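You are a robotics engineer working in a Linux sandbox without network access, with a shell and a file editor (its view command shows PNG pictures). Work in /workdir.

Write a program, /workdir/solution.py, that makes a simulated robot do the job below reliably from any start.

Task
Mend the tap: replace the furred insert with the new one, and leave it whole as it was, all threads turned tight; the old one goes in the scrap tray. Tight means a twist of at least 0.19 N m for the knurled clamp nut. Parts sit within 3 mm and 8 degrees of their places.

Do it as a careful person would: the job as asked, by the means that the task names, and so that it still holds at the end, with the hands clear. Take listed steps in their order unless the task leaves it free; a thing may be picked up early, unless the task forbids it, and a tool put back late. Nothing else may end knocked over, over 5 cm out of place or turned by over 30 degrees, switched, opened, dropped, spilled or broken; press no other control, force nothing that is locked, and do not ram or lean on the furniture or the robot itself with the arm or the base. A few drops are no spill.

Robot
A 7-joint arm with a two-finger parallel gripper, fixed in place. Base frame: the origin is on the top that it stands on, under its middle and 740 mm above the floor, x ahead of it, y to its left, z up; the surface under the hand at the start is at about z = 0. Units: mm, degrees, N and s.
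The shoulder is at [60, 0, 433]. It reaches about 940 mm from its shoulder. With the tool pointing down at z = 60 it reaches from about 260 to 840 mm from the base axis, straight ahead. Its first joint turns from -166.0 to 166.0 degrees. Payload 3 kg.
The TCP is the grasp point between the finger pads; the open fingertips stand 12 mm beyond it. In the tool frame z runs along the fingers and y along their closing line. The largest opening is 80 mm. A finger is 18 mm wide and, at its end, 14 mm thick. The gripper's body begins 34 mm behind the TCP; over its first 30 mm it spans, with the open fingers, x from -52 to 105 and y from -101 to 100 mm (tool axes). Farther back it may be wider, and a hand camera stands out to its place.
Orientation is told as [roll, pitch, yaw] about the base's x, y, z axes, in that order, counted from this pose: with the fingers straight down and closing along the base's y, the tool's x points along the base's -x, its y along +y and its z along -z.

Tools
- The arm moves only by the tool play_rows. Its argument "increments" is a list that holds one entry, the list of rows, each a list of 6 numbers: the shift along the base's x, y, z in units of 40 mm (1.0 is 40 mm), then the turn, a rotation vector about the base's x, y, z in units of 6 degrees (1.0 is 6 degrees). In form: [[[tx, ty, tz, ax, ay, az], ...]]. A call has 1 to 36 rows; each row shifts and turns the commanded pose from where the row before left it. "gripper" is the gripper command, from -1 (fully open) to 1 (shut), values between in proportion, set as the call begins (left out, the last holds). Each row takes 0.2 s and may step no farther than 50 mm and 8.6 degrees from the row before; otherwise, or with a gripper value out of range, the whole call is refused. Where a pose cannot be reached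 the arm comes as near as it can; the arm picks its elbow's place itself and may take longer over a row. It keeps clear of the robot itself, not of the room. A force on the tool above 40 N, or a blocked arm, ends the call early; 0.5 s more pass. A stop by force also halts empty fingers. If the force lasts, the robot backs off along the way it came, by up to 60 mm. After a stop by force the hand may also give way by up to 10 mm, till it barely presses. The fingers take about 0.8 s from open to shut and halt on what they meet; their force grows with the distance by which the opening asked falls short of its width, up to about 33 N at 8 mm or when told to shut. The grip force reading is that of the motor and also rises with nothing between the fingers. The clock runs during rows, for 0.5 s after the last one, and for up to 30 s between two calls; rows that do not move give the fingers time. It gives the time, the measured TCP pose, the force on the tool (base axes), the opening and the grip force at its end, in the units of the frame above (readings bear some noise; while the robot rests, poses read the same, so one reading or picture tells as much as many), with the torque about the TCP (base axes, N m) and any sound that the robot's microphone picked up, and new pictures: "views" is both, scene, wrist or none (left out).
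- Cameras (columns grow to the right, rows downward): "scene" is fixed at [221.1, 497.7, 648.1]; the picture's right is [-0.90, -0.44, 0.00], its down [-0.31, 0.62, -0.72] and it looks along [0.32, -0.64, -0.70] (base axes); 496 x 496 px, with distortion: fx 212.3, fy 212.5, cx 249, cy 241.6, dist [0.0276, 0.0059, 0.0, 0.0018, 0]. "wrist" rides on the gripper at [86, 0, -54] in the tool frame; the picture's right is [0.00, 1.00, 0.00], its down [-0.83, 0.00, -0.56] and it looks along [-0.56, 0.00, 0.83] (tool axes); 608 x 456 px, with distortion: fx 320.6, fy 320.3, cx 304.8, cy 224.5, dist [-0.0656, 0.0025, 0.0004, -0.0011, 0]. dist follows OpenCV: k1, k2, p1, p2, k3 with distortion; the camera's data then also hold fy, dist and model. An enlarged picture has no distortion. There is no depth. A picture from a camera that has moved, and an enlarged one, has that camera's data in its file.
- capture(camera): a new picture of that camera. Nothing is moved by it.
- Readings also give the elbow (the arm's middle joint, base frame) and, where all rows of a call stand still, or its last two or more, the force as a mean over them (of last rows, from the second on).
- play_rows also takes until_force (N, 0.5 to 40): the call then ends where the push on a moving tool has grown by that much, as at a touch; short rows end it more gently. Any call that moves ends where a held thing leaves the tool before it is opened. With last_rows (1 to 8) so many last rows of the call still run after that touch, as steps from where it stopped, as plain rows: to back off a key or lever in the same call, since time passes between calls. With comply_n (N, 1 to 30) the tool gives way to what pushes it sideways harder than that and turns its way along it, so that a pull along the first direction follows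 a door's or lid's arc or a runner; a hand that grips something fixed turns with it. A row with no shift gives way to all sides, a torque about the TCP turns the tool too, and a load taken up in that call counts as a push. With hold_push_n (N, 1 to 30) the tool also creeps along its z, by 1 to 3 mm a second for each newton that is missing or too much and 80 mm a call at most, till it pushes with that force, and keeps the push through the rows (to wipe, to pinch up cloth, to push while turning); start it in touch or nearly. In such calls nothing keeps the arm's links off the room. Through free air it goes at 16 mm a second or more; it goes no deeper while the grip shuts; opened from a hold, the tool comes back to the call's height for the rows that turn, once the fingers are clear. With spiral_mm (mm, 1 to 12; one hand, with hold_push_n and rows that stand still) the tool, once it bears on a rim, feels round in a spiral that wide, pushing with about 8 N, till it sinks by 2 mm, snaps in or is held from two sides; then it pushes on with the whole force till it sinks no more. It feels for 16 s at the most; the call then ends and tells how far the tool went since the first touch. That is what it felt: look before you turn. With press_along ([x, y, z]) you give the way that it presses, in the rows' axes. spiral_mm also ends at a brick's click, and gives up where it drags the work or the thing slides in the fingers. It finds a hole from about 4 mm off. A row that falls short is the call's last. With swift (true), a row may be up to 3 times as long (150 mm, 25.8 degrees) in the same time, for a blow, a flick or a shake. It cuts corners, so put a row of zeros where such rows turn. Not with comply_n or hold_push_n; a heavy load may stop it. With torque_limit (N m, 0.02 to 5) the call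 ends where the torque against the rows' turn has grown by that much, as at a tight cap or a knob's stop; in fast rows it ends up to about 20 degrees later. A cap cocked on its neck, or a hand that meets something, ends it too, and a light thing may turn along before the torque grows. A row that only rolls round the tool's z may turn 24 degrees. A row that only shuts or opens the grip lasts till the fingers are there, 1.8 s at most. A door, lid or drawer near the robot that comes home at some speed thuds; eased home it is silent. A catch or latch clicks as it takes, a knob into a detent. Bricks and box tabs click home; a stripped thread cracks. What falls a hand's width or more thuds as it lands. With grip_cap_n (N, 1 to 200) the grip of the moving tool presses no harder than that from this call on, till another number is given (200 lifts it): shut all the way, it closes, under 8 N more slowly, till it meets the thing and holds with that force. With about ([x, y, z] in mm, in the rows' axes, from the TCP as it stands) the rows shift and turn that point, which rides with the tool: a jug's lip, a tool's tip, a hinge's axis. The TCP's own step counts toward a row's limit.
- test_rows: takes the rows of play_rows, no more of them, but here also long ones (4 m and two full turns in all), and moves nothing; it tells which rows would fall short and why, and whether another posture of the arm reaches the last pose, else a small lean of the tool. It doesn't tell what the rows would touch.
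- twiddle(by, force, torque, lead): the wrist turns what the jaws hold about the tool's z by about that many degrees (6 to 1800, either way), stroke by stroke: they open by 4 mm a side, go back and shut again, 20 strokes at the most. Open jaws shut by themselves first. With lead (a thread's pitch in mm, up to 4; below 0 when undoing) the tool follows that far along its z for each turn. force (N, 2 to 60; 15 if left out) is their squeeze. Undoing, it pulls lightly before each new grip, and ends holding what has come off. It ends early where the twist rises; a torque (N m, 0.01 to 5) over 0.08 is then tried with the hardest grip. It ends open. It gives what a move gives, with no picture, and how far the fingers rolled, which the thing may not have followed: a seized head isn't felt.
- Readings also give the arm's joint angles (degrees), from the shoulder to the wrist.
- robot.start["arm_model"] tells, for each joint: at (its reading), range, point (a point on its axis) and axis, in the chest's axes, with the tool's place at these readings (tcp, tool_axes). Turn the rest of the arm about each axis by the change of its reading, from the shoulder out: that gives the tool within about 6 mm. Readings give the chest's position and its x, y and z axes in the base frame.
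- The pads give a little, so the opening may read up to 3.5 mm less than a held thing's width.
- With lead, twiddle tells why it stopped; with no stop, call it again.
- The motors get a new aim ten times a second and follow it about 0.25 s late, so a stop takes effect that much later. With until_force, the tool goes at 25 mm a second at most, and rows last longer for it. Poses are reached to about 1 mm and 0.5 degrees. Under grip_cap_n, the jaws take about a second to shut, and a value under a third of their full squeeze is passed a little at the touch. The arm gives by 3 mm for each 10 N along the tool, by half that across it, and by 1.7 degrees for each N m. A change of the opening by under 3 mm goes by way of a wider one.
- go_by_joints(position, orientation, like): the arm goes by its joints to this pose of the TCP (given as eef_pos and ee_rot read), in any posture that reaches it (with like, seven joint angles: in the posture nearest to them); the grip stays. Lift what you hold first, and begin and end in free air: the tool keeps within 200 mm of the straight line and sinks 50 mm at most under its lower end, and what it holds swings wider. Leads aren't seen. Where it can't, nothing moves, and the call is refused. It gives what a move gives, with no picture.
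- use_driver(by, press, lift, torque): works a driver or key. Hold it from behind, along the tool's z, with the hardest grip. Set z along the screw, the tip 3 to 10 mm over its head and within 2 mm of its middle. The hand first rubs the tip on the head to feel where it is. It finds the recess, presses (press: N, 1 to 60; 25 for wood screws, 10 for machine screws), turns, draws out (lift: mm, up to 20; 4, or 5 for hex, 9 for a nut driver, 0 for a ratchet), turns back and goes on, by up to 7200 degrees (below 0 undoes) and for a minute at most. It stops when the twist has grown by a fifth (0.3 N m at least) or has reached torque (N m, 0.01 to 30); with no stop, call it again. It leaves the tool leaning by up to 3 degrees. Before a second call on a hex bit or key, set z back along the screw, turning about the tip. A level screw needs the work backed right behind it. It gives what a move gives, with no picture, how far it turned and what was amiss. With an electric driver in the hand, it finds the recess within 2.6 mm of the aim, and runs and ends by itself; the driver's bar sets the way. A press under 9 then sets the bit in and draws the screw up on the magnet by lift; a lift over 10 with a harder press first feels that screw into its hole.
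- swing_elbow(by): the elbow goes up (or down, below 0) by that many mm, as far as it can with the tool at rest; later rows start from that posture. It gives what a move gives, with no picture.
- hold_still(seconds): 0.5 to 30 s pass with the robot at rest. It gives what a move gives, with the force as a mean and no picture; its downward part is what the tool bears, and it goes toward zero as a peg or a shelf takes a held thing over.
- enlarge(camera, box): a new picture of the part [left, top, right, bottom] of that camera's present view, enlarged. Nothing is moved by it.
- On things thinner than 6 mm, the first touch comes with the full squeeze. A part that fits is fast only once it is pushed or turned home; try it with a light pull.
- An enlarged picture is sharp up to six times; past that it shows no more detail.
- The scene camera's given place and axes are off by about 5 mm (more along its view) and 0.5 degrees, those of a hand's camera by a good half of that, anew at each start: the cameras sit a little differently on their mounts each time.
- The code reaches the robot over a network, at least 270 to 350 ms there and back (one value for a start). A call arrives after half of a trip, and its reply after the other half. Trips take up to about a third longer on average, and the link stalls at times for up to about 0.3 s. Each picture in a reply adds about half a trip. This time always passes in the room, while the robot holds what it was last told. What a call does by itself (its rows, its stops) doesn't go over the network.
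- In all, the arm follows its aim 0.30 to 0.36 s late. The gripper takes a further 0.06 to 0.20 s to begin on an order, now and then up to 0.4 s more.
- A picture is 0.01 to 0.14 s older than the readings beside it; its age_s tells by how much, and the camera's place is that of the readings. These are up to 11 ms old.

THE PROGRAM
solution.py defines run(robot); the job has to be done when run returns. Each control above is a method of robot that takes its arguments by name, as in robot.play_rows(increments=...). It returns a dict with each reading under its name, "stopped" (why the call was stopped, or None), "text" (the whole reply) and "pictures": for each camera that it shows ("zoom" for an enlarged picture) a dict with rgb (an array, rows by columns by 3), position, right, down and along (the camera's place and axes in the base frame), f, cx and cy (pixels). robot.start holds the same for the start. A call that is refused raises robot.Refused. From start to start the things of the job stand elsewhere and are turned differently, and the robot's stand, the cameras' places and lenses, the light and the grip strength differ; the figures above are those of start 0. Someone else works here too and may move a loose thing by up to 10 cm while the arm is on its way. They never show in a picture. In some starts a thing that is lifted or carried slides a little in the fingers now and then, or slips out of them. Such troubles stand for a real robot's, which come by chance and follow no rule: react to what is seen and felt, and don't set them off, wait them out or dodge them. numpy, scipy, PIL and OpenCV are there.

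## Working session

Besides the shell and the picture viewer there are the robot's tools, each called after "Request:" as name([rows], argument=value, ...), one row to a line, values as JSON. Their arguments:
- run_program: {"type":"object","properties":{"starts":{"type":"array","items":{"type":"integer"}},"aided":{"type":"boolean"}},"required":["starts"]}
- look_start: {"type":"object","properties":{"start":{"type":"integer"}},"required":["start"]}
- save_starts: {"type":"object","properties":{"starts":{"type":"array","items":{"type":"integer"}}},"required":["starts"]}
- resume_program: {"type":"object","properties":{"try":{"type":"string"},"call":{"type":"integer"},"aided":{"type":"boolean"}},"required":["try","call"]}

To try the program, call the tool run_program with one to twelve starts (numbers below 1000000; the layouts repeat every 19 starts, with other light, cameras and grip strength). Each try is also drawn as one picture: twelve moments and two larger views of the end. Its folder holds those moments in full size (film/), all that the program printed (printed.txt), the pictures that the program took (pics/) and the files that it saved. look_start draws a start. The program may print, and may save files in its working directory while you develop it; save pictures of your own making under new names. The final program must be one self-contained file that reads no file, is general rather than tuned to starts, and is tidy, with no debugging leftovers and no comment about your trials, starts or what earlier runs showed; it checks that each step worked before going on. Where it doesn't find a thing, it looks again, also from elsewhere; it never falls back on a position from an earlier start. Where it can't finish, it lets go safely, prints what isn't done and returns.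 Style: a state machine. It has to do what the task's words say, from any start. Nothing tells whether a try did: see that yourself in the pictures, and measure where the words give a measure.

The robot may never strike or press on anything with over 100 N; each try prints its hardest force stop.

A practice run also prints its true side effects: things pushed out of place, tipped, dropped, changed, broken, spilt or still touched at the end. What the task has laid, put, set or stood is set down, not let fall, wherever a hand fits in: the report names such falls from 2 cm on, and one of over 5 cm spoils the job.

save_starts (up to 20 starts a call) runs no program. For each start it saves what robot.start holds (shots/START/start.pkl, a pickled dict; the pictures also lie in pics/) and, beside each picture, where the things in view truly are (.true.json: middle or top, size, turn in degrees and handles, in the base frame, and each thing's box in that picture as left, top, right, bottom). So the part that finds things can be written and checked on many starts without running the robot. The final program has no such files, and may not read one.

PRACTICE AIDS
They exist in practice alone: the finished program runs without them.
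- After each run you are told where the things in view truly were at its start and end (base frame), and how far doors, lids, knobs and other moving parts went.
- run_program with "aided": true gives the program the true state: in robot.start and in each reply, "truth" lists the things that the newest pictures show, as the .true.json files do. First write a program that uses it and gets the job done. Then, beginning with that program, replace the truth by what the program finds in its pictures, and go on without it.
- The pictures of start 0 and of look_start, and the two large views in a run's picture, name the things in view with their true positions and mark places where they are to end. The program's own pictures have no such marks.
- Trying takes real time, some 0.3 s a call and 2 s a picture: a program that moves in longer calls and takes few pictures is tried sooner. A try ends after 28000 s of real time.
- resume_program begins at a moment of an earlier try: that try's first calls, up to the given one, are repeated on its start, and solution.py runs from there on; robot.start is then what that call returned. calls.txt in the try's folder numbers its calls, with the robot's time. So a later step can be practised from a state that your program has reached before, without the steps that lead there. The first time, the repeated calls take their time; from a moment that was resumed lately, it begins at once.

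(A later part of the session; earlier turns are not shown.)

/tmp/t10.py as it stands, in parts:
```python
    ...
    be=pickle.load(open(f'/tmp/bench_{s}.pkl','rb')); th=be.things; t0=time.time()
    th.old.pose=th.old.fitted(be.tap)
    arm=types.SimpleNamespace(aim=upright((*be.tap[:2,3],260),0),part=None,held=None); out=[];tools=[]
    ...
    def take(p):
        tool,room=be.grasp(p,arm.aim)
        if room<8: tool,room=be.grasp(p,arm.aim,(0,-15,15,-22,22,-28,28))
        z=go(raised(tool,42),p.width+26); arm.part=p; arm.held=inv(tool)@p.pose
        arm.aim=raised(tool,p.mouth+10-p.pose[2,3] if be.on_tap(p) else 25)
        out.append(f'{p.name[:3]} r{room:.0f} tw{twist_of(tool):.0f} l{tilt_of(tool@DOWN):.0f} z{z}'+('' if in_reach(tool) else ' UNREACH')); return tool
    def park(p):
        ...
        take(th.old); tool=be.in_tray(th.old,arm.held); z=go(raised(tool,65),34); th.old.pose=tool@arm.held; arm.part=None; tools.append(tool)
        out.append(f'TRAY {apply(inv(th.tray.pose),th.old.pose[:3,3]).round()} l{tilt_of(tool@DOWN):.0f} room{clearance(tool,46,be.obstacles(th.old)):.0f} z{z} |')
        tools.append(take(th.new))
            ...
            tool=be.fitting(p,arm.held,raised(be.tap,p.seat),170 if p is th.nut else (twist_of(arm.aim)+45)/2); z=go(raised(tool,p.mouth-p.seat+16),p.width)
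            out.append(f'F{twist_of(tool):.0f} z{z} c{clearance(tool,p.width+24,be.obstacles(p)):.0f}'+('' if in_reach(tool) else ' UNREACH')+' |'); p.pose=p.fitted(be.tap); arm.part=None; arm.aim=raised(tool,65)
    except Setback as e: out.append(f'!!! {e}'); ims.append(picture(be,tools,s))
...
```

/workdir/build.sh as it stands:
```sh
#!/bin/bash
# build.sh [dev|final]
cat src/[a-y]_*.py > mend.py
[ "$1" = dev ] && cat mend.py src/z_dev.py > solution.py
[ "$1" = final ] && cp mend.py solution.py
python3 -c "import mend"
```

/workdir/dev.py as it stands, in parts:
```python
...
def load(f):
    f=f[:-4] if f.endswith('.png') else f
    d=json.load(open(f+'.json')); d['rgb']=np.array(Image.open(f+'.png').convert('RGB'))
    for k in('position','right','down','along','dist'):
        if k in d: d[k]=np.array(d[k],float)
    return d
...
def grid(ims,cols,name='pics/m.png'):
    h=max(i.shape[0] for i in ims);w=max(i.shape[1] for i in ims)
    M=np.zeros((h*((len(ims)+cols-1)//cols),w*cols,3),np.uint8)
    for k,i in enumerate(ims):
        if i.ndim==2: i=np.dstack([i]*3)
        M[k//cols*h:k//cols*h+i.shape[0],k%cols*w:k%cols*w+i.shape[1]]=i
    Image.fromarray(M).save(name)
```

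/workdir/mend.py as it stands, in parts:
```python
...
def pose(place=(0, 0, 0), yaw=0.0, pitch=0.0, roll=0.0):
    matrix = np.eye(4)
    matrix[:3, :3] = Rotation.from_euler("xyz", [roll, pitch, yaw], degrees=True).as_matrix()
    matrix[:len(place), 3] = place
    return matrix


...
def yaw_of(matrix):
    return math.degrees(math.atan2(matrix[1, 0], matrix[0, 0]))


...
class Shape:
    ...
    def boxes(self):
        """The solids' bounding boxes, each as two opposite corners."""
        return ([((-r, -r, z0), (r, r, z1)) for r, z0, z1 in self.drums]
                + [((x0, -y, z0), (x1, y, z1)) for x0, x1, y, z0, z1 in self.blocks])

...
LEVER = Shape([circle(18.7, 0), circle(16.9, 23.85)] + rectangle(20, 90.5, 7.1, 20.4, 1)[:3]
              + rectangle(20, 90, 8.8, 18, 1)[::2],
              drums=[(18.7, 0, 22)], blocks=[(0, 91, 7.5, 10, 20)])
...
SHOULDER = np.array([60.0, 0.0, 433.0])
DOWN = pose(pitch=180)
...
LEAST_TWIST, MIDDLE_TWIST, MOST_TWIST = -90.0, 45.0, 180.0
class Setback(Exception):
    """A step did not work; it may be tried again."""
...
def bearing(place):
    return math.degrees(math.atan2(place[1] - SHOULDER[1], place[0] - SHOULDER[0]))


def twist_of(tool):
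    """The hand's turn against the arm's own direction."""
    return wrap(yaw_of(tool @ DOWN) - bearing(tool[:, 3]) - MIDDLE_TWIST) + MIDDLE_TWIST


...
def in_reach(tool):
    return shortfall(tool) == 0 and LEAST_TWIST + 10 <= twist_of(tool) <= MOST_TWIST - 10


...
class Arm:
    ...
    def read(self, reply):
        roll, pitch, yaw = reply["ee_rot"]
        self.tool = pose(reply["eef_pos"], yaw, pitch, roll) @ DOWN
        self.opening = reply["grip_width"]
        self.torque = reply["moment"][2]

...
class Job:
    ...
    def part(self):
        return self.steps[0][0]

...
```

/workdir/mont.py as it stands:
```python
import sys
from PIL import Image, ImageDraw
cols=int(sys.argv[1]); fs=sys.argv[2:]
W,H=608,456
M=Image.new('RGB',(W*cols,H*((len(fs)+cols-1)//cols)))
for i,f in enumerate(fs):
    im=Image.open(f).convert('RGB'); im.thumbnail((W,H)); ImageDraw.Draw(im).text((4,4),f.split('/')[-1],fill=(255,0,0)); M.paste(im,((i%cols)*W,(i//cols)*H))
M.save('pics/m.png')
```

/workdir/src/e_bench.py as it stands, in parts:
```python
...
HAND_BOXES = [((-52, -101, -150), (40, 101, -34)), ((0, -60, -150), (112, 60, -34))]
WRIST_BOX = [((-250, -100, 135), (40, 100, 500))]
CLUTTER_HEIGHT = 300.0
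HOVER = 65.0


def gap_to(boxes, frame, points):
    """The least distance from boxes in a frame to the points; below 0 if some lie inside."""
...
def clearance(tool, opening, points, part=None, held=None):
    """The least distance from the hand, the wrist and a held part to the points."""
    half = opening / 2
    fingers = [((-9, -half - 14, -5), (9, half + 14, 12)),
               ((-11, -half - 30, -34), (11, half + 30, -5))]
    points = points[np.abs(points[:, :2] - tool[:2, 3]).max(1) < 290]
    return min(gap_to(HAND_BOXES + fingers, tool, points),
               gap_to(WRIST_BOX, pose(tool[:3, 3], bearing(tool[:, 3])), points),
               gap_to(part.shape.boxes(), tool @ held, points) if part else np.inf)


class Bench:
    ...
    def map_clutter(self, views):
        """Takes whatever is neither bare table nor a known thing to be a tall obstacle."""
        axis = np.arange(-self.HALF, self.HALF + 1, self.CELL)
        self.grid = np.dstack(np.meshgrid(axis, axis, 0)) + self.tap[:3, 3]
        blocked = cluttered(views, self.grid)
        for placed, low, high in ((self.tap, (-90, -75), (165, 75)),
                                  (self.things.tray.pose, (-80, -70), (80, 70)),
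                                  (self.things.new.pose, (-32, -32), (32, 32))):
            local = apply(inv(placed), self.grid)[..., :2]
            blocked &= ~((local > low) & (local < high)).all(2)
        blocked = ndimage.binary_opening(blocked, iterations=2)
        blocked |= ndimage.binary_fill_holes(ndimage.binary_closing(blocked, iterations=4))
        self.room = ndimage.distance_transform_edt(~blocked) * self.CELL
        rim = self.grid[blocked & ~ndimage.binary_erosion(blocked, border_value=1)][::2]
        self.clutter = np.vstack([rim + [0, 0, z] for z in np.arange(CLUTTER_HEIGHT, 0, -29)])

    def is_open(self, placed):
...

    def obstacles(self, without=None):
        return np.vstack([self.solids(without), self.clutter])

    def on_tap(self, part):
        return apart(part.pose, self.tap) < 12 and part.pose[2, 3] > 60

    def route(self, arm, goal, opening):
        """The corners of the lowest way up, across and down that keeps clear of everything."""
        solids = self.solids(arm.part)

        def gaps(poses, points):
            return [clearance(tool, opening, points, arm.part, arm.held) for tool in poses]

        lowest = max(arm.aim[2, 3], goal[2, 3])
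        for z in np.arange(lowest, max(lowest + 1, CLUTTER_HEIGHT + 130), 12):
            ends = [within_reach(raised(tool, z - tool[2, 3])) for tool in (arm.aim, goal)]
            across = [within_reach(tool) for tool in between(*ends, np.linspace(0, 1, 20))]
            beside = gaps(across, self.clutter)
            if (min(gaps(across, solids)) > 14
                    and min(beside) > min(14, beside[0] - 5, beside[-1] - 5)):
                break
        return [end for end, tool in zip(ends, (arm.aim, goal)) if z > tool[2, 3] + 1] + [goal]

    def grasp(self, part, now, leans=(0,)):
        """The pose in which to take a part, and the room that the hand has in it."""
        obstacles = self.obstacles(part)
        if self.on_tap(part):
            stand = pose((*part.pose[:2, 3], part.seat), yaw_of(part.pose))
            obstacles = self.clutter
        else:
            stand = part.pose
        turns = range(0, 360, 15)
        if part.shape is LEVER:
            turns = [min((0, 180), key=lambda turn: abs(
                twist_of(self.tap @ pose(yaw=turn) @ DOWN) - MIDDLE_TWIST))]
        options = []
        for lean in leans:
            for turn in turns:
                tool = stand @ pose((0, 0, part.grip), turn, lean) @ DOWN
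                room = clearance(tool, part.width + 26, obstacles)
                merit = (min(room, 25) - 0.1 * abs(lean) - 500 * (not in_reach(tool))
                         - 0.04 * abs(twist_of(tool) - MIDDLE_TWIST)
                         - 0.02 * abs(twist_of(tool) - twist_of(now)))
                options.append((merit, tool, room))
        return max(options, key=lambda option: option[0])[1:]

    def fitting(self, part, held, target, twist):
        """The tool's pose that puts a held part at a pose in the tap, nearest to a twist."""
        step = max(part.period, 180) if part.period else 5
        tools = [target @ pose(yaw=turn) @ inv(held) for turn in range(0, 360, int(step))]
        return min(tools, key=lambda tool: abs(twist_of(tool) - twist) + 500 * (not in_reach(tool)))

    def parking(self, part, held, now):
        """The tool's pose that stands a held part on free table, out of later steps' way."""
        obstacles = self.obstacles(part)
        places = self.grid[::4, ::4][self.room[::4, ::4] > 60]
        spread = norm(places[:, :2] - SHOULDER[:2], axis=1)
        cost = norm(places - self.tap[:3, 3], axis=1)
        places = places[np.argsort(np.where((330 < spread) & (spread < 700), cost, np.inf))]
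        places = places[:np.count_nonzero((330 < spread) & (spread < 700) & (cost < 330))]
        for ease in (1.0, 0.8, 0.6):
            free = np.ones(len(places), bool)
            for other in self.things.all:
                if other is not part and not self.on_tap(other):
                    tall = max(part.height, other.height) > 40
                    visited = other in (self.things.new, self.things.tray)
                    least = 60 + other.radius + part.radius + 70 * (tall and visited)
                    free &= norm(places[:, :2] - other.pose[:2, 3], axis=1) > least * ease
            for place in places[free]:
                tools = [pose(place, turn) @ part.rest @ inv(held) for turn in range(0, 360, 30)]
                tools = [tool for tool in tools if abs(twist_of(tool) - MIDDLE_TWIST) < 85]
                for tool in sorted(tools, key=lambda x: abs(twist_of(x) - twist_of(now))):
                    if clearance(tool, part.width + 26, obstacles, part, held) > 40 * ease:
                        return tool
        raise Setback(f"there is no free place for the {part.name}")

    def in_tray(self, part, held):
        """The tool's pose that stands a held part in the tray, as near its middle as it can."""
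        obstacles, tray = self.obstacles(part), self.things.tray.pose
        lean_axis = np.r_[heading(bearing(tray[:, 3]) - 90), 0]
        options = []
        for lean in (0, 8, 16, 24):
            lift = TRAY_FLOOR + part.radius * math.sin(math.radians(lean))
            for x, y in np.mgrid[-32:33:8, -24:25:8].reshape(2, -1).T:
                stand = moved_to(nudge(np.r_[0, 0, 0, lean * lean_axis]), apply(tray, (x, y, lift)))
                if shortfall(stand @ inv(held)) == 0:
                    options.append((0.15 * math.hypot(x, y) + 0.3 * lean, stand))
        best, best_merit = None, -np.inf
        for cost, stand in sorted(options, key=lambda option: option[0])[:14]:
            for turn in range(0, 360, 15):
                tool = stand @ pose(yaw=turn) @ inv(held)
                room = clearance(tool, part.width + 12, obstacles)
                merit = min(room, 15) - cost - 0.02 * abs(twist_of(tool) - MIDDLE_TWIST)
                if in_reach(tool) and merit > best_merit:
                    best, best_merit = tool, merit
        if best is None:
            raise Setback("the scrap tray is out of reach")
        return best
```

View /workdir/pics/m.png

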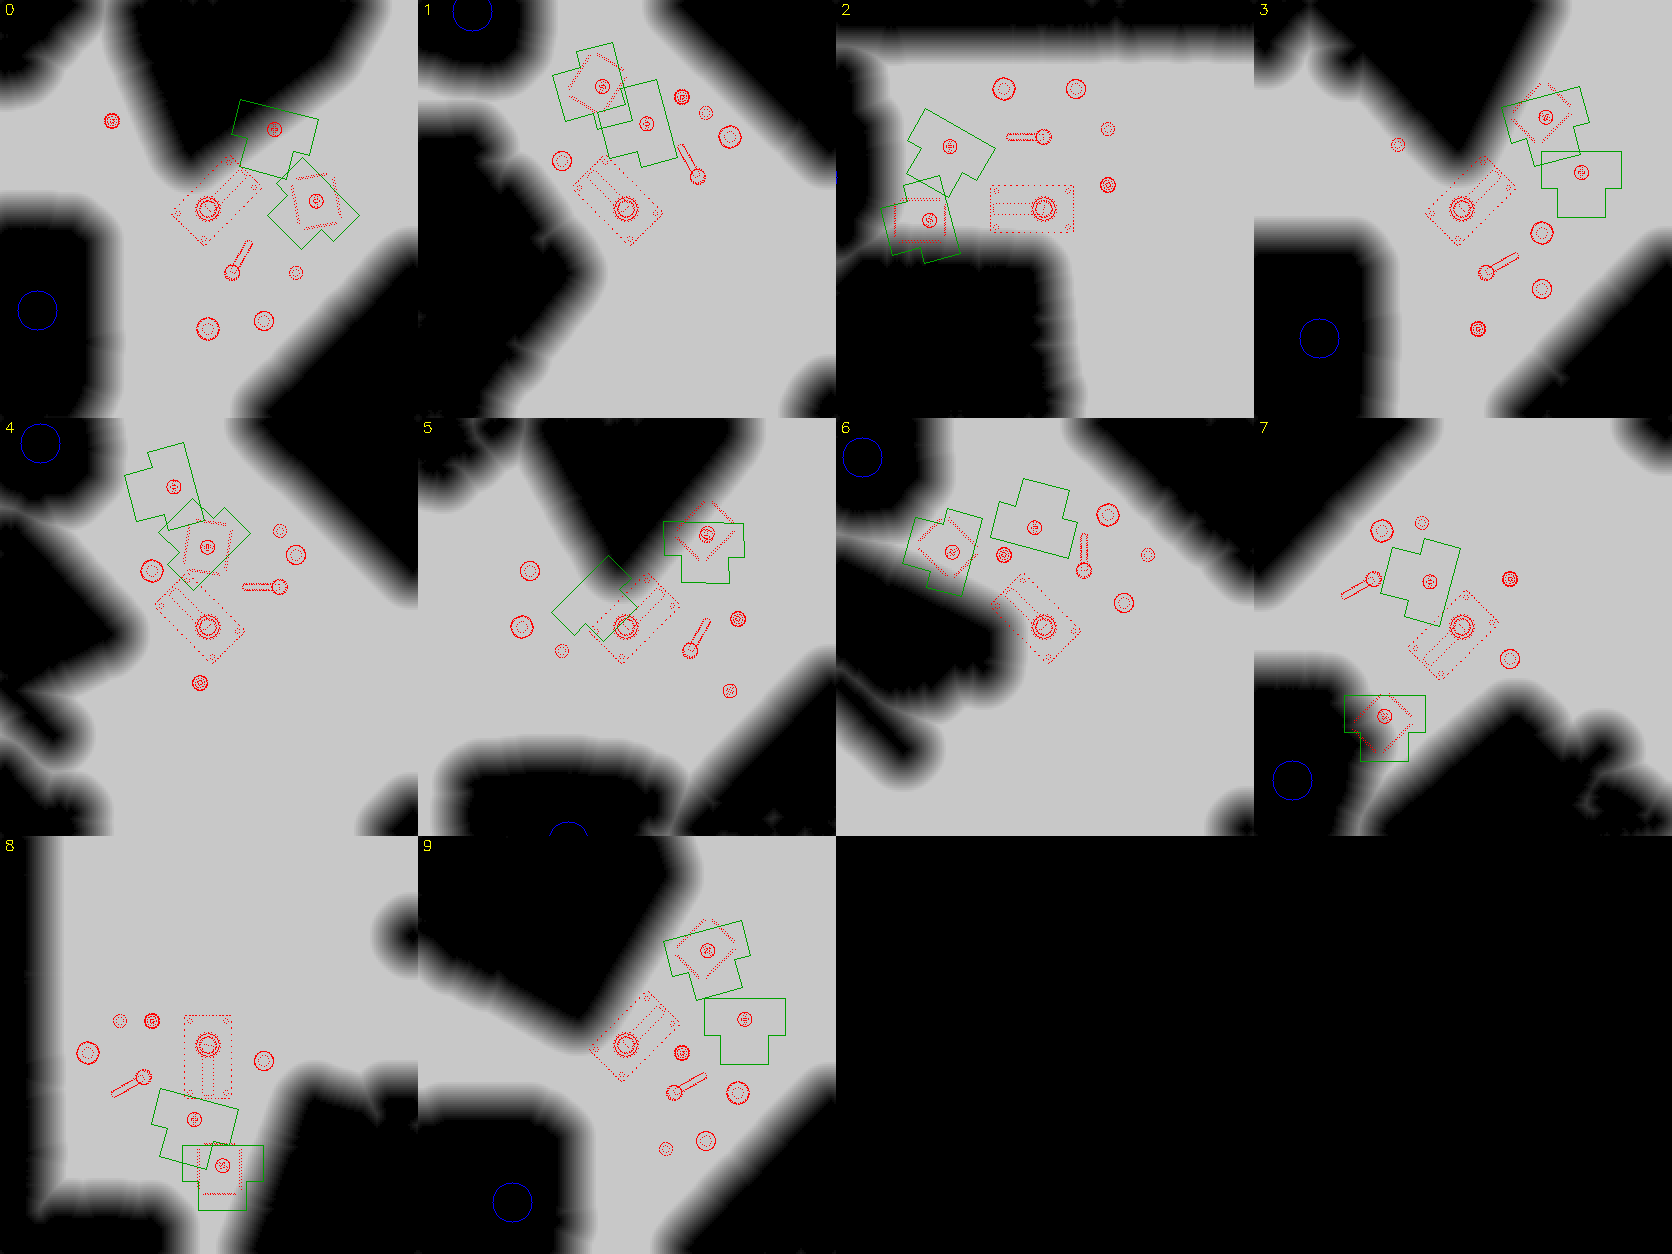

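View /workdir/pics/m2.png

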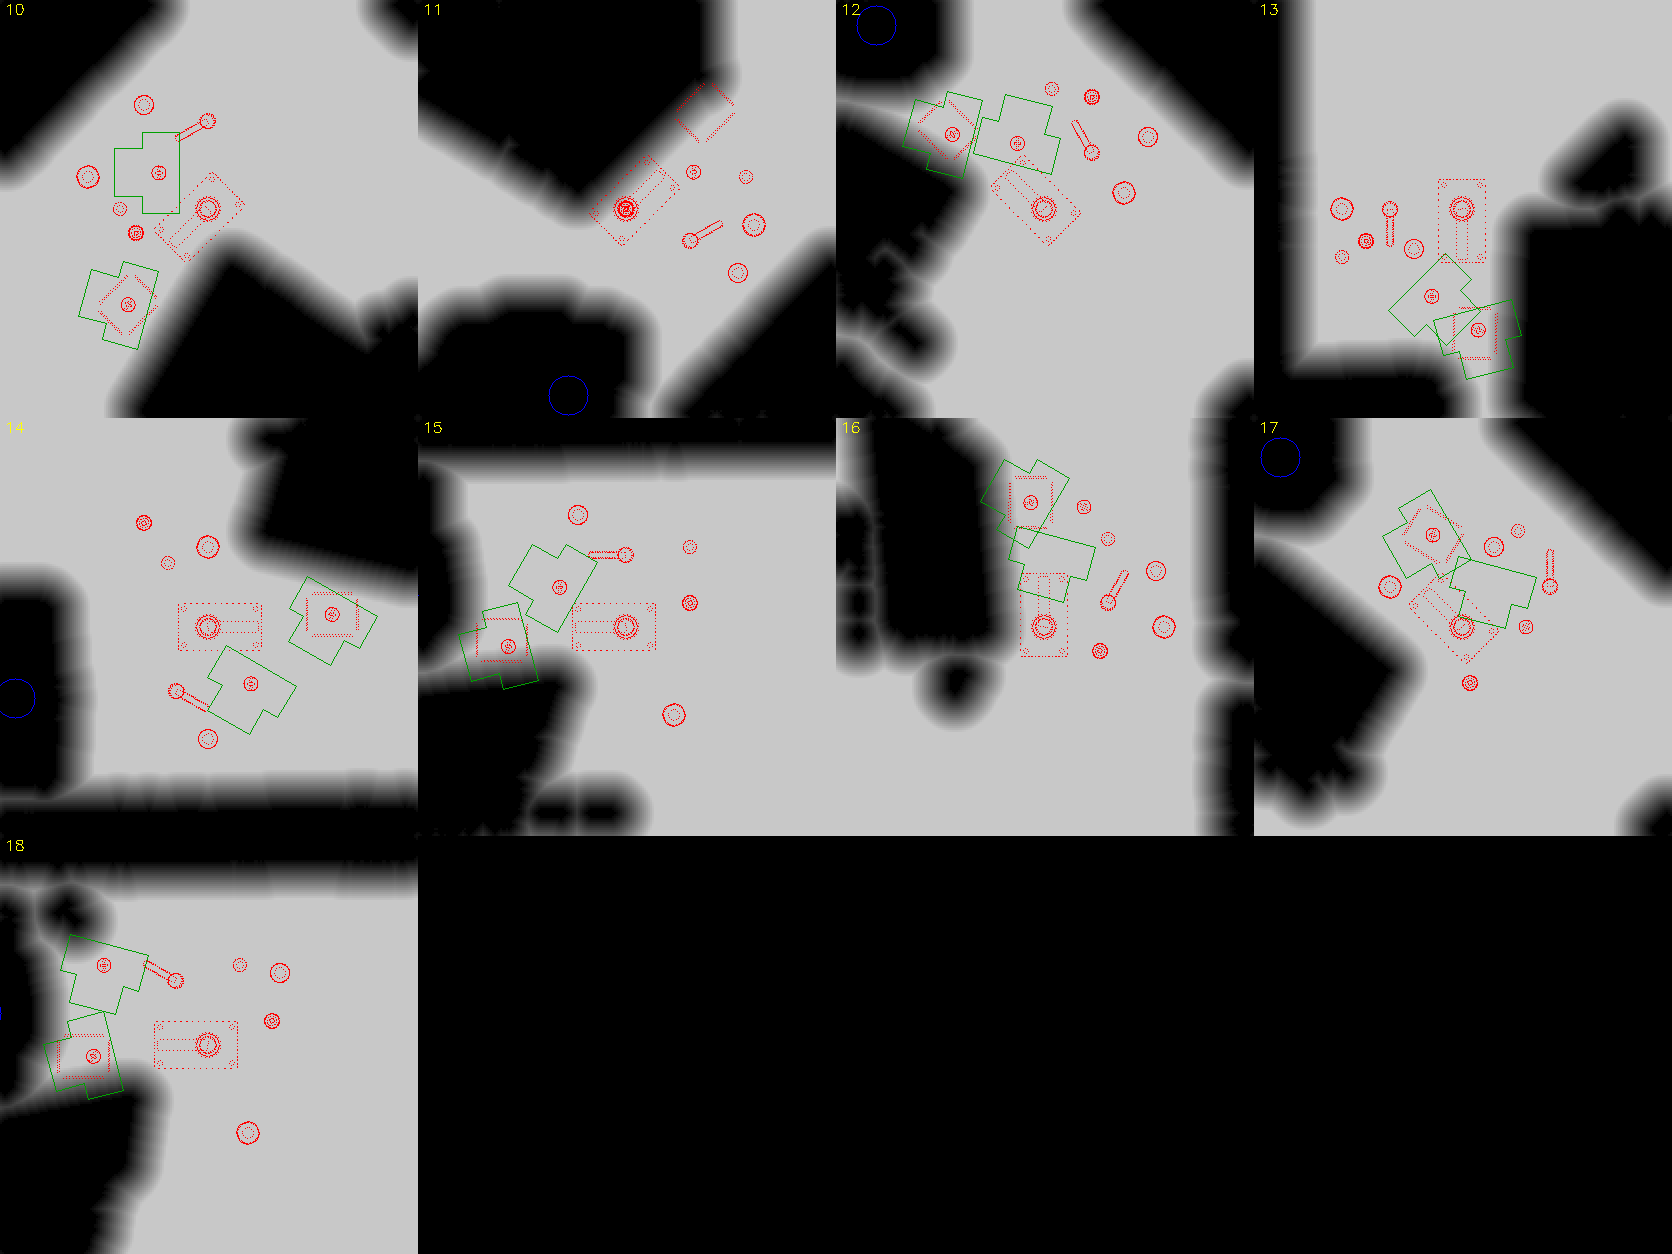

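```bash
cd /workdir && python3 mont.py 3 start0/pics/000_scene.png runs/017_start0/*t0.png runs/017_start0/*t2.png runs/017_start2/*t1.png runs/017_start2/*t2.png runs/017_start2/*t3.png; python3 - <<'E'
import json,glob
f=glob.glob('/workdir/runs/017_start2/*u3.json')[0]
for k,t in json.load(open(f))['truth'].items(): print(t)
E
```

```text
{'name': 'new insert', 'centre': [335.0, 77.0, 14.0], 'size': [35.0, 35.0, 28.0], 'yaw': -111.0, 'tilt': 0, 'foot_top_z': [0.0, 28.0]}
{'name': 'tap shroud', 'centre': [570.0, -78.0, 121.0], 'size': [56.0, 56.0, 66.0], 'yaw': 180.0, 'tilt': 0, 'foot_top_z': [88.0, 154.0]}
{'name': 'heat stop ring', 'centre': [570.0, -78.0, 160.0], 'size': [33.0, 33.0, 8.0], 'yaw': -180.0, 'tilt': 2, 'foot_top_z': [156.0, 165.0]}
{'name': 'tap lever', 'centre': [533.0, -78.0, 176.0], 'size': [111.0, 38.0, 26.0], 'yaw': 180.0, 'tilt': 3, 'foot_top_z': [160.0, 191.0]}
{'name': 'scrap tray', 'centre': [260.0, -108.0, 13.0], 'size': [130.0, 110.0, 25.0], 'yaw': 180.0, 'tilt': 0, 'foot_top_z': [0.0, 25.0]}
{'name': 'leaflet', 'centre': [327.0, -308.0, 133.0], 'size': [420.0, 193.0, 265.0], 'yaw': 177.0, 'tilt': 0, 'foot_top_z': [0.0, 265.0]}
```

View /workdir/pics/m.png

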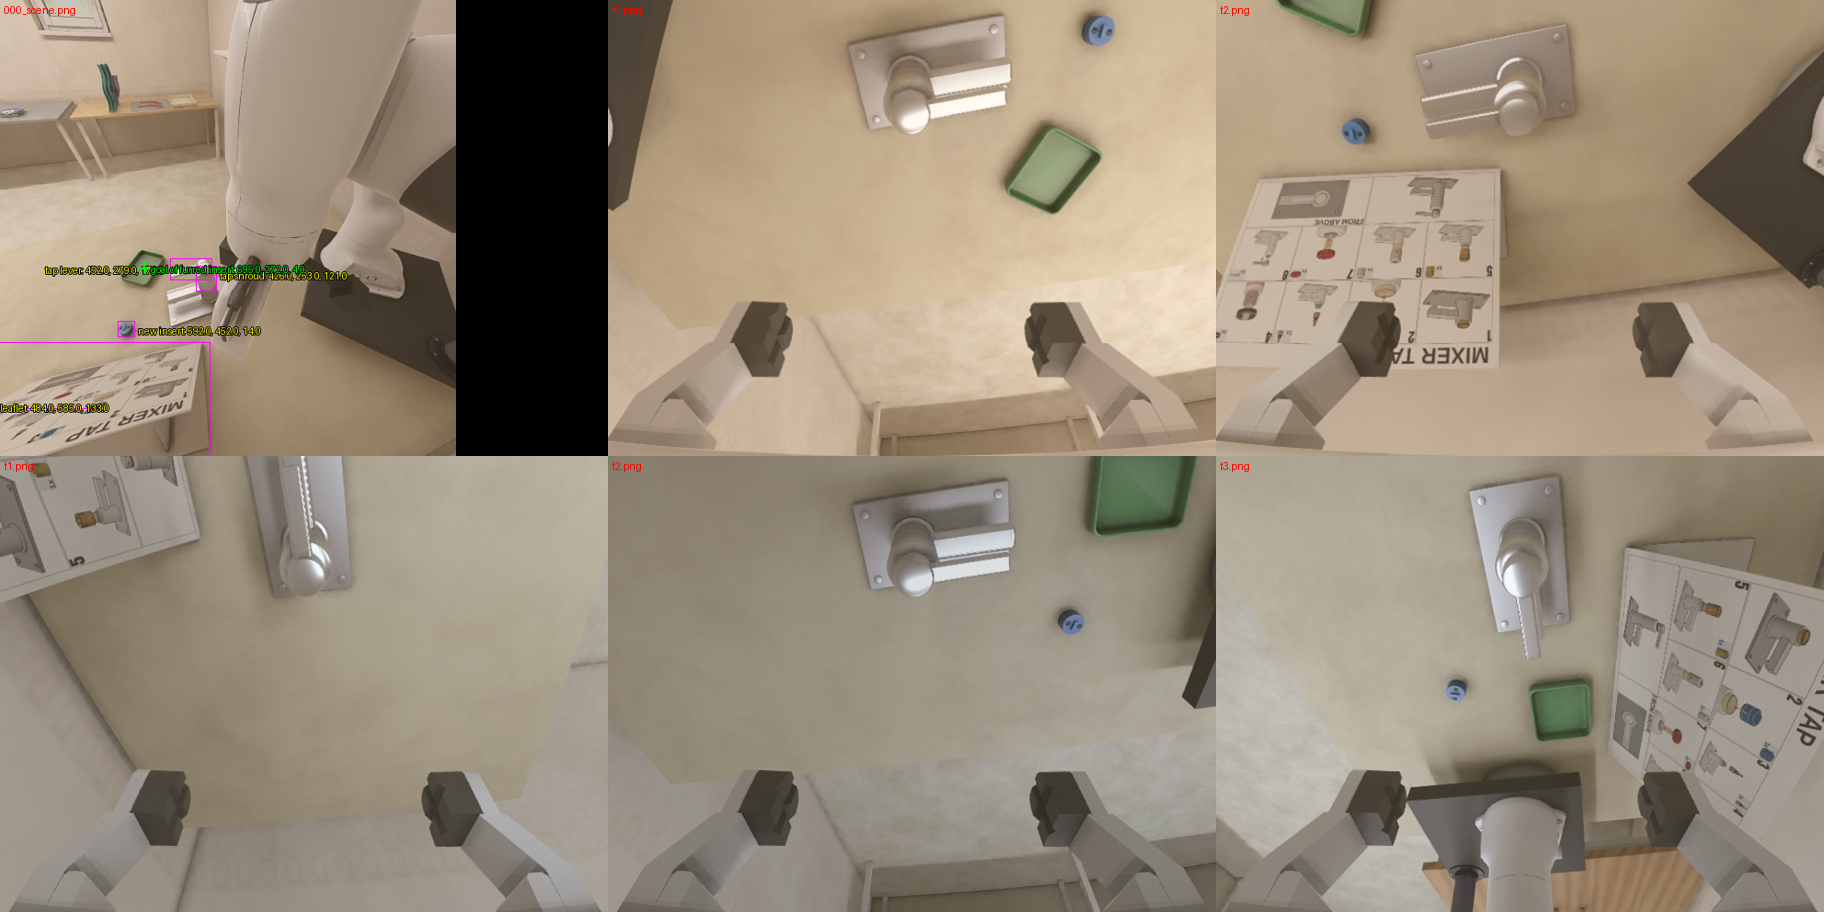

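```bash
cd /workdir && python3 - <<'E'
def sub(f,a,b):
    s=open(f).read(); assert s.count(a)==1,(f,a,s.count(a)); open(f,'w').write(s.replace(a,b))
f='src/e_bench.py'
sub(f,'''CLUTTER_HEIGHT = 300.0
''','''CLUTTER_HEIGHT = 300.0
STAND_RADIUS, STAND_HEIGHT = 300.0, 110.0   # the robot's own stand
''')
sub(f,'''    """The least distance from the hand, the wrist and a held part to the points."""''','''    """The least distance from the hand and a held part to the points."""''')
sub(f,'''    points = points[np.abs(points[:, :2] - tool[:2, 3]).max(1) < 290]
    return min(gap_to(HAND_BOXES + fingers, tool, points),
               gap_to(WRIST_BOX, pose(tool[:3, 3], bearing(tool[:, 3])), points),
               gap_to(part.shape.boxes(), tool @ held, points) if part else np.inf)
''','''    points = points[np.abs(points[:, :2] - tool[:2, 3]).max(1) < 200]
    return min(gap_to(HAND_BOXES + fingers, tool, points),
               gap_to(part.shape.boxes(), tool @ held, points) if part else np.inf)


def wrist_clearance(place, points):
    return gap_to(WRIST_BOX, pose(place, bearing(place)), points)
''')
sub(f,'''        self.clutter = np.vstack([rim + [0, 0, z] for z in np.arange(CLUTTER_HEIGHT, 0, -29)])
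''','''        walls = np.vstack([rim + [0, 0, z] for z in np.arange(CLUTTER_HEIGHT, 0, -29)])
        by_stand = norm(walls[:, :2], axis=1) < STAND_RADIUS
        self.clutter = walls[~by_stand | (walls[:, 2] < STAND_HEIGHT)]
''')
sub(f,'''            beside = gaps(across, self.clutter)
''','''            beside = np.minimum(gaps(across, self.clutter),
                                [wrist_clearance(tool[:3, 3], self.clutter) for tool in across])
''')
s=open(f).read()
a=s.index('    def grasp(self'); b=s.index('    def fitting(')
s=s[:a]+'''    def elbow_room(self, tool, opening, solids, enough):
        """How well the hand keeps clear; the clutter counts less, as it is mapped too large."""
        return (min(clearance(tool, opening, solids), enough)
                + 0.5 * min(clearance(tool, opening, self.clutter) - enough, 0))

    def grasp(self, part, now, leans=(0,)):
        """The pose in which to take a part, and the room that the hand has in it."""
        stand, solids = part.pose, self.solids(part)
        if self.on_tap(part):
            stand, solids = pose((*part.pose[:2, 3], part.seat), yaw_of(part.pose)), solids[:0]
        turns = range(0, 360, 15)
        if part.shape is LEVER:
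            turns = [min((0, 180), key=lambda turn: abs(
                twist_of(self.tap @ pose(yaw=turn) @ DOWN) - MIDDLE_TWIST))]
        options = []
        for lean in leans:
            for turn in turns:
                tool = stand @ pose((0, 0, part.grip), turn, lean) @ DOWN
                merit = (self.elbow_room(tool, part.width + 26, solids, 25)
                         - 0.1 * abs(lean) - 500 * (not in_reach(tool))
                         - 0.04 * abs(twist_of(tool) - MIDDLE_TWIST)
                         - 0.02 * abs(twist_of(tool) - twist_of(now)))
                options.append((merit, tool))
        tool = max(options, key=lambda option: option[0])[1]
        return tool, clearance(tool, part.width + 26, solids)

'''+s[b:]
a=s.index('    def parking(self'); b=s.index('    def in_tray(')
s=s[:a]+'''    def parking(self, part, held, now):
        """The tool's pose that stands a held part on free table, out of later steps' way."""
        obstacles = np.vstack([self.solids(part), self.clutter])
        places = self.grid[::3, ::3][self.room[::3, ::3] > 60]
        spread = norm(places[:, :2] - SHOULDER[:2], axis=1)
        places = places[(310 < spread) & (spread < 700)]
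        way = norm(places - self.tap[:3, 3], axis=1)
        places, way = places[way.argsort()], np.sort(way)
        for farthest, margin in ((260, 26), (300, 18), (340, 12)):
            free = (125 < way) & (way < farthest)
            for other in self.things.all:
                if other is not part and not self.on_tap(other):
                    visited = other in (self.things.new, self.things.tray)
                    least = other.radius + part.radius + 2 * margin
                    least = max(least, (120 + part.radius + margin) * (visited and part.height > 40))
                    free &= norm(places[:, :2] - other.pose[:2, 3], axis=1) > least
            for place in places[free]:
                if wrist_clearance(place, self.clutter) < margin:
                    continue
                tools = [pose(place, turn) @ part.rest @ inv(held) for turn in range(0, 360, 30)]
                tools = [tool for tool in tools if abs(twist_of(tool) - MIDDLE_TWIST) < 85]
                for tool in sorted(tools, key=lambda x: abs(twist_of(x) - twist_of(now))):
                    if clearance(tool, part.width + 26, obstacles, part, held) > margin:
                        return tool
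        raise Setback(f"there is no free place for the {part.name}")

'''+s[b:]
s=s.replace('''        obstacles, tray = self.obstacles(part), self.things.tray.pose
''','''        solids, tray = self.solids(part), self.things.tray.pose
''').replace('''                room = clearance(tool, part.width + 12, obstacles)
                merit = min(room, 15) - cost - 0.02 * abs(twist_of(tool) - MIDDLE_TWIST)
''','''                merit = (self.elbow_room(tool, part.width + 12, solids, 15) - cost
                         - 0.02 * abs(twist_of(tool) - MIDDLE_TWIST))
''').replace('''    def obstacles(self, without=None):
        return np.vstack([self.solids(without), self.clutter])

''','').replace('elbow_room','leeway')
open(f,'w').write(s)
E
./build.sh; sed -i 's/room{clearance(tool,46,be.obstacles(th.old)):.0f}/room{clearance(tool,46,be.solids(th.old)):.0f},{clearance(tool,46,be.clutter):.0f}/; s/ c{clearance(tool,p.width+24,be.obstacles(p)):.0f}//; s/r{room:.0f} tw/r{room:.0f},{clearance(tool,p.width+26,be.clutter):.0f} tw/' /tmp/t10.py
sed -i 's/^    th.old.pose=th.old.fitted(be.tap)/    th.old.pose=th.old.fitted(be.tap); w=be.clutter; be.clutter=w[(norm(w[:,:2],axis=1)>=STAND_RADIUS)|(w[:,2]<STAND_HEIGHT)]/' /tmp/t10.py
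export OMP_NUM_THREADS=1; (python3 /tmp/t10.py pics/m.png 0 1 2 3 4 5 6 7 8 9 > /tmp/o1 2>&1 &  python3 /tmp/t10.py pics/m2.png 10 11 12 13 14 15 16 17 18 > /tmp/o2 2>&1; wait); cat /tmp/o1 /tmp/o2
```

```text
0 lev r200,71 tw41 l0 z260 P135 z218 | hea r200,88 tw56 l0 z212 P135 z218 | shr r200,71 tw41 l0 z217 P149 z267 | cla r200,71 tw41 l0 z216 P226 z266 | car r200,71 tw41 l0 z210 P241 z184 | fur r200,71 tw41 l0 z154 TRAY [-0.  0.  4.] l0 room14,178 z146 | new r24,11 tw80 l0 z94 F131 z140 | car r87,200 tw42 l0 z178 F56 z178 | cla r71,137 tw47 l0 z222 F166 z254 | shr r22,31 tw67 l0 z216 F56 z261 | hea r34,87 tw24 l0 z216 F36 z212 | lev r29,200 tw73 l7 z234 F41 z212 | 5s
1 lev r200,95 tw42 l0 z260 P154 z218 | hea r200,95 tw42 l0 z212 P213 z218 | shr r200,95 tw42 l0 z217 P274 z267 | cla r200,95 tw42 l0 z216 P132 z278 | car r200,95 tw42 l0 z282 P274 z280 | fur r200,95 tw42 l0 z286 TRAY [0. 0. 4.] l0 room13,160 z146 | new r33,167 tw37 l0 z94 F12 z140 | car r33,27 tw-29 l0 z274 F27 z274 | cla r45,28 tw124 l0 z282 F167 z254 | shr r72,92 tw46 l0 z216 F47 z261 | hea r26,56 tw50 l0 z216 F47 z212 | lev r27,200 tw13 l7 z234 F72 z212 | 10s
2 lev r200,42 tw39 l0 z260 P154 z218 | hea r200,42 tw39 l0 z212 P150 z218 | shr r200,42 tw39 l0 z217 P188 z267 | cla r200,42 tw39 l0 z216 P212 z266 | car r200,42 tw39 l0 z210 P260 z184 | fur r200,42 tw39 l0 z154 TRAY [8. 0. 7.] l8 room15,12 z146 | new r37,200 tw44 l0 z96 F69 z140 | car r25,200 tw56 l0 z178 F54 z178 | cla r56,200 tw44 l0 z222 F169 z254 | shr r37,200 tw49 l0 z216 F49 z261 | hea r28,90 tw42 l0 z216 F44 z212 | lev r31,200 tw9 l7 z234 F84 z212 | 7s
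3 lev r200,98 tw42 l0 z260 P125 z218 | hea r200,98 tw42 l0 z212 P135 z218 | shr r200,98 tw42 l0 z217 P153 z267 | cla r200,98 tw42 l0 z216 P157 z266 | car r200,98 tw42 l0 z210 P226 z184 | fur r200,98 tw42 l0 z154 TRAY [-0. -0.  4.] l0 room12,51 z146 | new r42,200 tw55 l0 z94 F87 z140 | car r31,129 tw53 l0 z178 F42 z178 | cla r24,139 tw11 l0 z222 F167 z254 | shr r27,56 tw37 l0 z216 F42 z261 | hea r34,35 tw5 l0 z216 F27 z212 | lev r30,200 tw74 l7 z234 F42 z212 | 6s
4 lev r200,200 tw37 l0 z260 P132 z218 | hea r200,200 tw52 l0 z212 P154 z218 | shr r200,200 tw52 l0 z217 P203 z267 | cla r200,200 tw52 l0 z216 P230 z266 | car r200,200 tw52 l0 z210 P140 z184 | fur r200,200 tw52 l0 z154 TRAY [-0.  0.  4.] l0 room13,200 z146 | new r34,200 tw37 l0 z94 F22 z140 | car r18,200 tw88 l0 z178 F52 z178 | cla r51,138 tw45 l0 z222 F167 z254 | shr r35,44 tw44 l0 z216 F47 z261 | hea r26,200 tw8 l0 z216 F27 z212 | lev r36,200 tw106 l7 z234 F22 z212 | 5s
5 lev r200,90 tw39 l0 z260 P125 z218 | hea r200,90 tw39 l0 z212 P141 z218 | shr r200,90 tw39 l0 z217 P170 z267 | cla r200,68 tw54 l0 z216 P202 z266 | car r200,90 tw39 l0 z210 P202 z184 | fur r200,90 tw39 l0 z154 TRAY [ 0.  0. 11.] l24 room11,9 z146 | new r-0,50 tw-74 l28 z339 P191 z178 | new r51,33 tw40 l0 z89 F39 z284 | car r57,63 tw47 l0 z178 F39 z178 | cla r69,200 tw47 l0 z222 F169 z254 | shr r30,170 tw55 l0 z216 F49 z261 | hea r32,200 tw-17 l0 z216 F14 z212 | lev r41,200 tw48 l7 z234 F54 z212 | 10s
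6 lev r200,28 tw47 l0 z272 P155 z218 | hea r200,28 tw47 l0 z212 P157 z218 | shr r200,28 tw47 l0 z217 P244 z267 | cla r200,28 tw47 l0 z216 P257 z266 | car r200,28 tw47 l0 z210 P304 z184 | fur r200,28 tw47 l0 z154 TRAY [ 0. -0.  4.] l0 room12,24 z290 | new r45,200 tw55 l0 z94 F32 z140 | car r15,104 tw64 l0 z178 F47 z178 | cla r28,96 tw6 l0 z222 F167 z254 | shr r60,155 tw56 l0 z216 F52 z261 | hea r27,200 tw1 l0 z216 F22 z212 | lev r27,200 tw-8 l7 z234 F47 z213 | 7s
7 lev r200,200 tw43 l0 z260 P131 z218 | hea r200,200 tw43 l0 z212 P154 z218 | shr r200,200 tw43 l0 z217 P192 z267 | cla r200,200 tw43 l0 z216 P258 z266 | car r200,200 tw43 l0 z210 P132 z184 | fur r200,200 tw43 l0 z154 TRAY [16. -0.  4.] l0 room8,21 z146 | new r26,200 tw-75 l0 z106 F-17 z140 | car r28,23 tw86 l0 z178 F28 z178 | cla r25,162 tw44 l0 z222 F168 z255 | shr r27,94 tw56 l0 z216 F48 z261 | hea r30,200 tw-36 l0 z216 F3 z212 | lev r41,52 tw100 l7 z234 F43 z212 | 7s
8 lev r200,200 tw34 l0 z260 P127 z218 | hea r200,200 tw49 l0 z212 P153 z218 | shr r200,200 tw49 l0 z217 P169 z267 | cla r200,200 tw49 l0 z216 P236 z266 | car r200,200 tw49 l0 z210 P251 z184 | fur r200,200 tw34 l0 z154 TRAY [0. 0. 4.] l0 room12,31 z146 | new r13,171 tw8 l0 z94 F94 z140 | car r28,200 tw-13 l0 z178 F64 z178 | cla r25,200 tw44 l0 z222 F169 z254 | shr r35,200 tw51 l0 z216 F49 z261 | hea r25,200 tw21 l0 z216 F34 z212 | lev r42,32 tw105 l7 z234 F34 z212 | 5s
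9 lev r200,47 tw45 l0 z260 P125 z218 | hea r200,47 tw45 l0 z212 P131 z218 | shr r200,47 tw45 l0 z217 P175 z267 | cla r200,47 tw45 l0 z216 P198 z266 | car r200,47 tw45 l0 z210 P244 z184 | fur r200,47 tw45 l0 z154 TRAY [ 0. -8.  4.] l0 room11,81 z146 | new r33,200 tw49 l0 z94 F75 z140 | car r39,112 tw46 l0 z178 F60 z178 | cla r50,200 tw52 l0 z222 F170 z254 | shr r47,28 tw7 l0 z288 F25 z285 | hea r34,49 tw-8 l0 z216 F20 z212 | lev r30,160 tw60 l7 z234 F30 z212 | 5s
10 lev r200,58 tw43 l0 z260 P170 z218 | hea r200,58 tw43 l0 z212 P177 z218 | shr r200,58 tw43 l0 z217 P260 z267 | cla r200,58 tw43 l0 z216 P274 z266 | car r200,58 tw43 l0 z210 P284 z184 | fur r200,58 tw43 l0 z154 TRAY [-0.  0.  4.] l0 room13,88 z146 | new r29,200 tw-30 l0 z94 F28 z140 | car r18,115 tw23 l0 z178 F58 z178 | cla r67,108 tw49 l0 z222 F168 z254 | shr r49,200 tw43 l0 z216 F43 z261 | hea r27,157 tw-20 l0 z216 F13 z212 | lev r31,200 tw15 l7 z234 F43 z212 | 6s
11 lev r200,50 tw40 l0 z260 P125 z218 | hea r200,50 tw40 l0 z212 P141 z218 | shr r200,50 tw40 l0 z217 P194 z267 | cla r200,50 tw40 l0 z216 P204 z266 | car r200,50 tw40 l0 z210 P255 z184 | fur r200,50 tw40 l0 z154 TRAY [0. 0. 4.] l0 room11,20 z146 | new r22,54 tw129 l0 z94 F160 z140 | car r39,88 tw43 l0 z178 F55 z178 | cla r34,142 tw50 l0 z222 F165 z254 | shr r62,33 tw-14 l0 z288 F15 z285 | hea r32,59 tw-18 l0 z216 F15 z212 | lev r30,88 tw36 l7 z234 F40 z212 | 5s
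12 lev r200,200 tw37 l0 z260 P154 z218 | hea r200,200 tw37 l0 z212 P182 z218 | shr r200,200 tw37 l0 z217 P145 z267 | cla r200,200 tw52 l0 z216 P244 z266 | car r200,200 tw52 l0 z210 P265 z184 | fur r200,200 tw37 l0 z154 TRAY [ 0. -0.  4.] l0 room12,45 z290 | new r17,108 tw-60 l0 z94 F82 z140 | car r25,108 tw43 l0 z178 F52 z178 | cla r32,140 tw42 l0 z222 F167 z254 | shr r31,200 tw105 l0 z216 F77 z261 | hea r24,200 tw64 l0 z216 F57 z212 | lev r27,200 tw8 l7 z234 F67 z212 | 7s
13 lev r200,62 tw41 l0 z260 P159 z218 | hea r200,62 tw41 l0 z212 P168 z218 | shr r200,62 tw41 l0 z217 P253 z267 | cla r200,62 tw41 l0 z216 P256 z266 | car r200,62 tw41 l0 z210 P255 z184 | fur r200,62 tw41 l0 z154 TRAY [0. 0. 4.] l0 room13,32 z146 | new r28,200 tw-69 l0 z94 F26 z140 | car r15,200 tw34 l0 z178 F26 z178 | cla r26,200 tw48 l0 z222 F166 z254 | shr r40,200 tw47 l0 z215 F46 z261 | hea r24,200 tw27 l0 z216 F36 z212 | lev r34,200 tw13 l7 z234 F86 z212 | 7s
14 lev r200,200 tw37 l0 z260 P127 z218 | hea r200,200 tw52 l0 z212 P130 z218 | shr r200,200 tw37 l0 z217 P149 z267 | cla r200,200 tw52 l0 z216 P150 z266 | car r200,200 tw52 l0 z210 P173 z184 | fur r200,200 tw37 l0 z154 TRAY [0. 0. 4.] l0 room12,76 z146 | new r28,200 tw-4 l0 z94 F-23 z140 | car r25,200 tw45 l0 z178 F97 z178 | cla r25,200 tw124 l0 z222 F167 z254 | shr r27,29 tw86 l0 z216 F67 z261 | hea r28,200 tw-17 l0 z216 F12 z212 | lev r33,200 tw50 l7 z234 F37 z212 | 6s
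15 lev r200,117 tw39 l0 z260 P154 z218 | hea r200,117 tw39 l0 z212 P150 z218 | shr r200,117 tw39 l0 z217 P188 z267 | cla r200,117 tw39 l0 z216 P203 z266 | car r200,118 tw54 l0 z210 P233 z184 | fur r200,118 tw54 l0 z154 TRAY [0. 0. 4.] l0 room13,27 z146 | new r27,200 tw-34 l0 z94 F-21 z140 | car r28,200 tw42 l0 z178 F39 z178 | cla r55,200 tw36 l0 z222 F169 z254 | shr r37,200 tw49 l0 z216 F49 z261 | hea r28,200 tw42 l0 z216 F44 z212 | lev r30,200 tw9 l7 z234 F84 z212 | 6s
16 lev r200,28 tw44 l0 z260 P155 z218 | hea r200,28 tw44 l0 z212 P199 z218 | shr r200,28 tw44 l0 z217 P263 z267 | cla r200,28 tw44 l0 z216 P272 z266 | car r200,28 tw44 l0 z210 P290 z184 | fur r200,28 tw44 l0 z154 TRAY [ 0. -0.  4.] l0 room12,15 z146 | new r7,72 tw162 l22 z94 P210 z94 | new r11,200 tw80 l0 z90 F59 z140 | car r33,74 tw154 l0 z178 F149 z178 | cla r29,200 tw50 l0 z222 F169 z254 | shr r39,200 tw49 l0 z215 F49 z261 | hea r34,200 tw26 l0 z216 F34 z212 | lev r30,200 tw15 l7 z234 F89 z212 | 8s
17 lev r200,90 tw47 l0 z260 P145 z218 | hea r200,90 tw47 l0 z212 P155 z218 | shr r200,90 tw47 l0 z217 P206 z267 | cla r200,90 tw47 l0 z216 P269 z266 | car r200,90 tw47 l0 z210 P269 z184 | fur r200,90 tw47 l0 z154 TRAY [ 0. -0.  4.] l0 room12,200 z146 | new r15,200 tw81 l28 z94 P128 z94 | new r15,200 tw-71 l0 z89 F77 z140 | car r37,129 tw49 l0 z178 F62 z178 | cla r87,125 tw54 l0 z222 F167 z254 | shr r47,34 tw44 l0 z216 F47 z261 | hea r29,200 tw83 l0 z216 F62 z212 | lev r34,61 tw101 l7 z234 F47 z212 | 6s
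18 lev r200,118 tw39 l0 z260 P154 z218 | hea r200,118 tw39 l0 z212 P150 z218 | shr r200,118 tw39 l0 z217 P151 z267 | cla r200,118 tw39 l0 z216 P174 z266 | car r200,118 tw39 l0 z210 P182 z184 | fur r200,118 tw54 l0 z178 TRAY [ 8. -0.  7.] l8 room15,22 z146 | new r60,26 tw49 l0 z96 F84 z140 | car r52,200 tw50 l0 z178 F39 z178 | cla r25,200 tw34 l0 z222 F169 z254 | shr r27,200 tw69 l0 z216 F59 z261 | hea r28,200 tw42 l0 z216 F44 z212 | lev r31,200 tw9 l7 z234 F84 z212 | 7s
```

```bash
cd /workdir && ./build.sh dev
```

```text
(no output)
```

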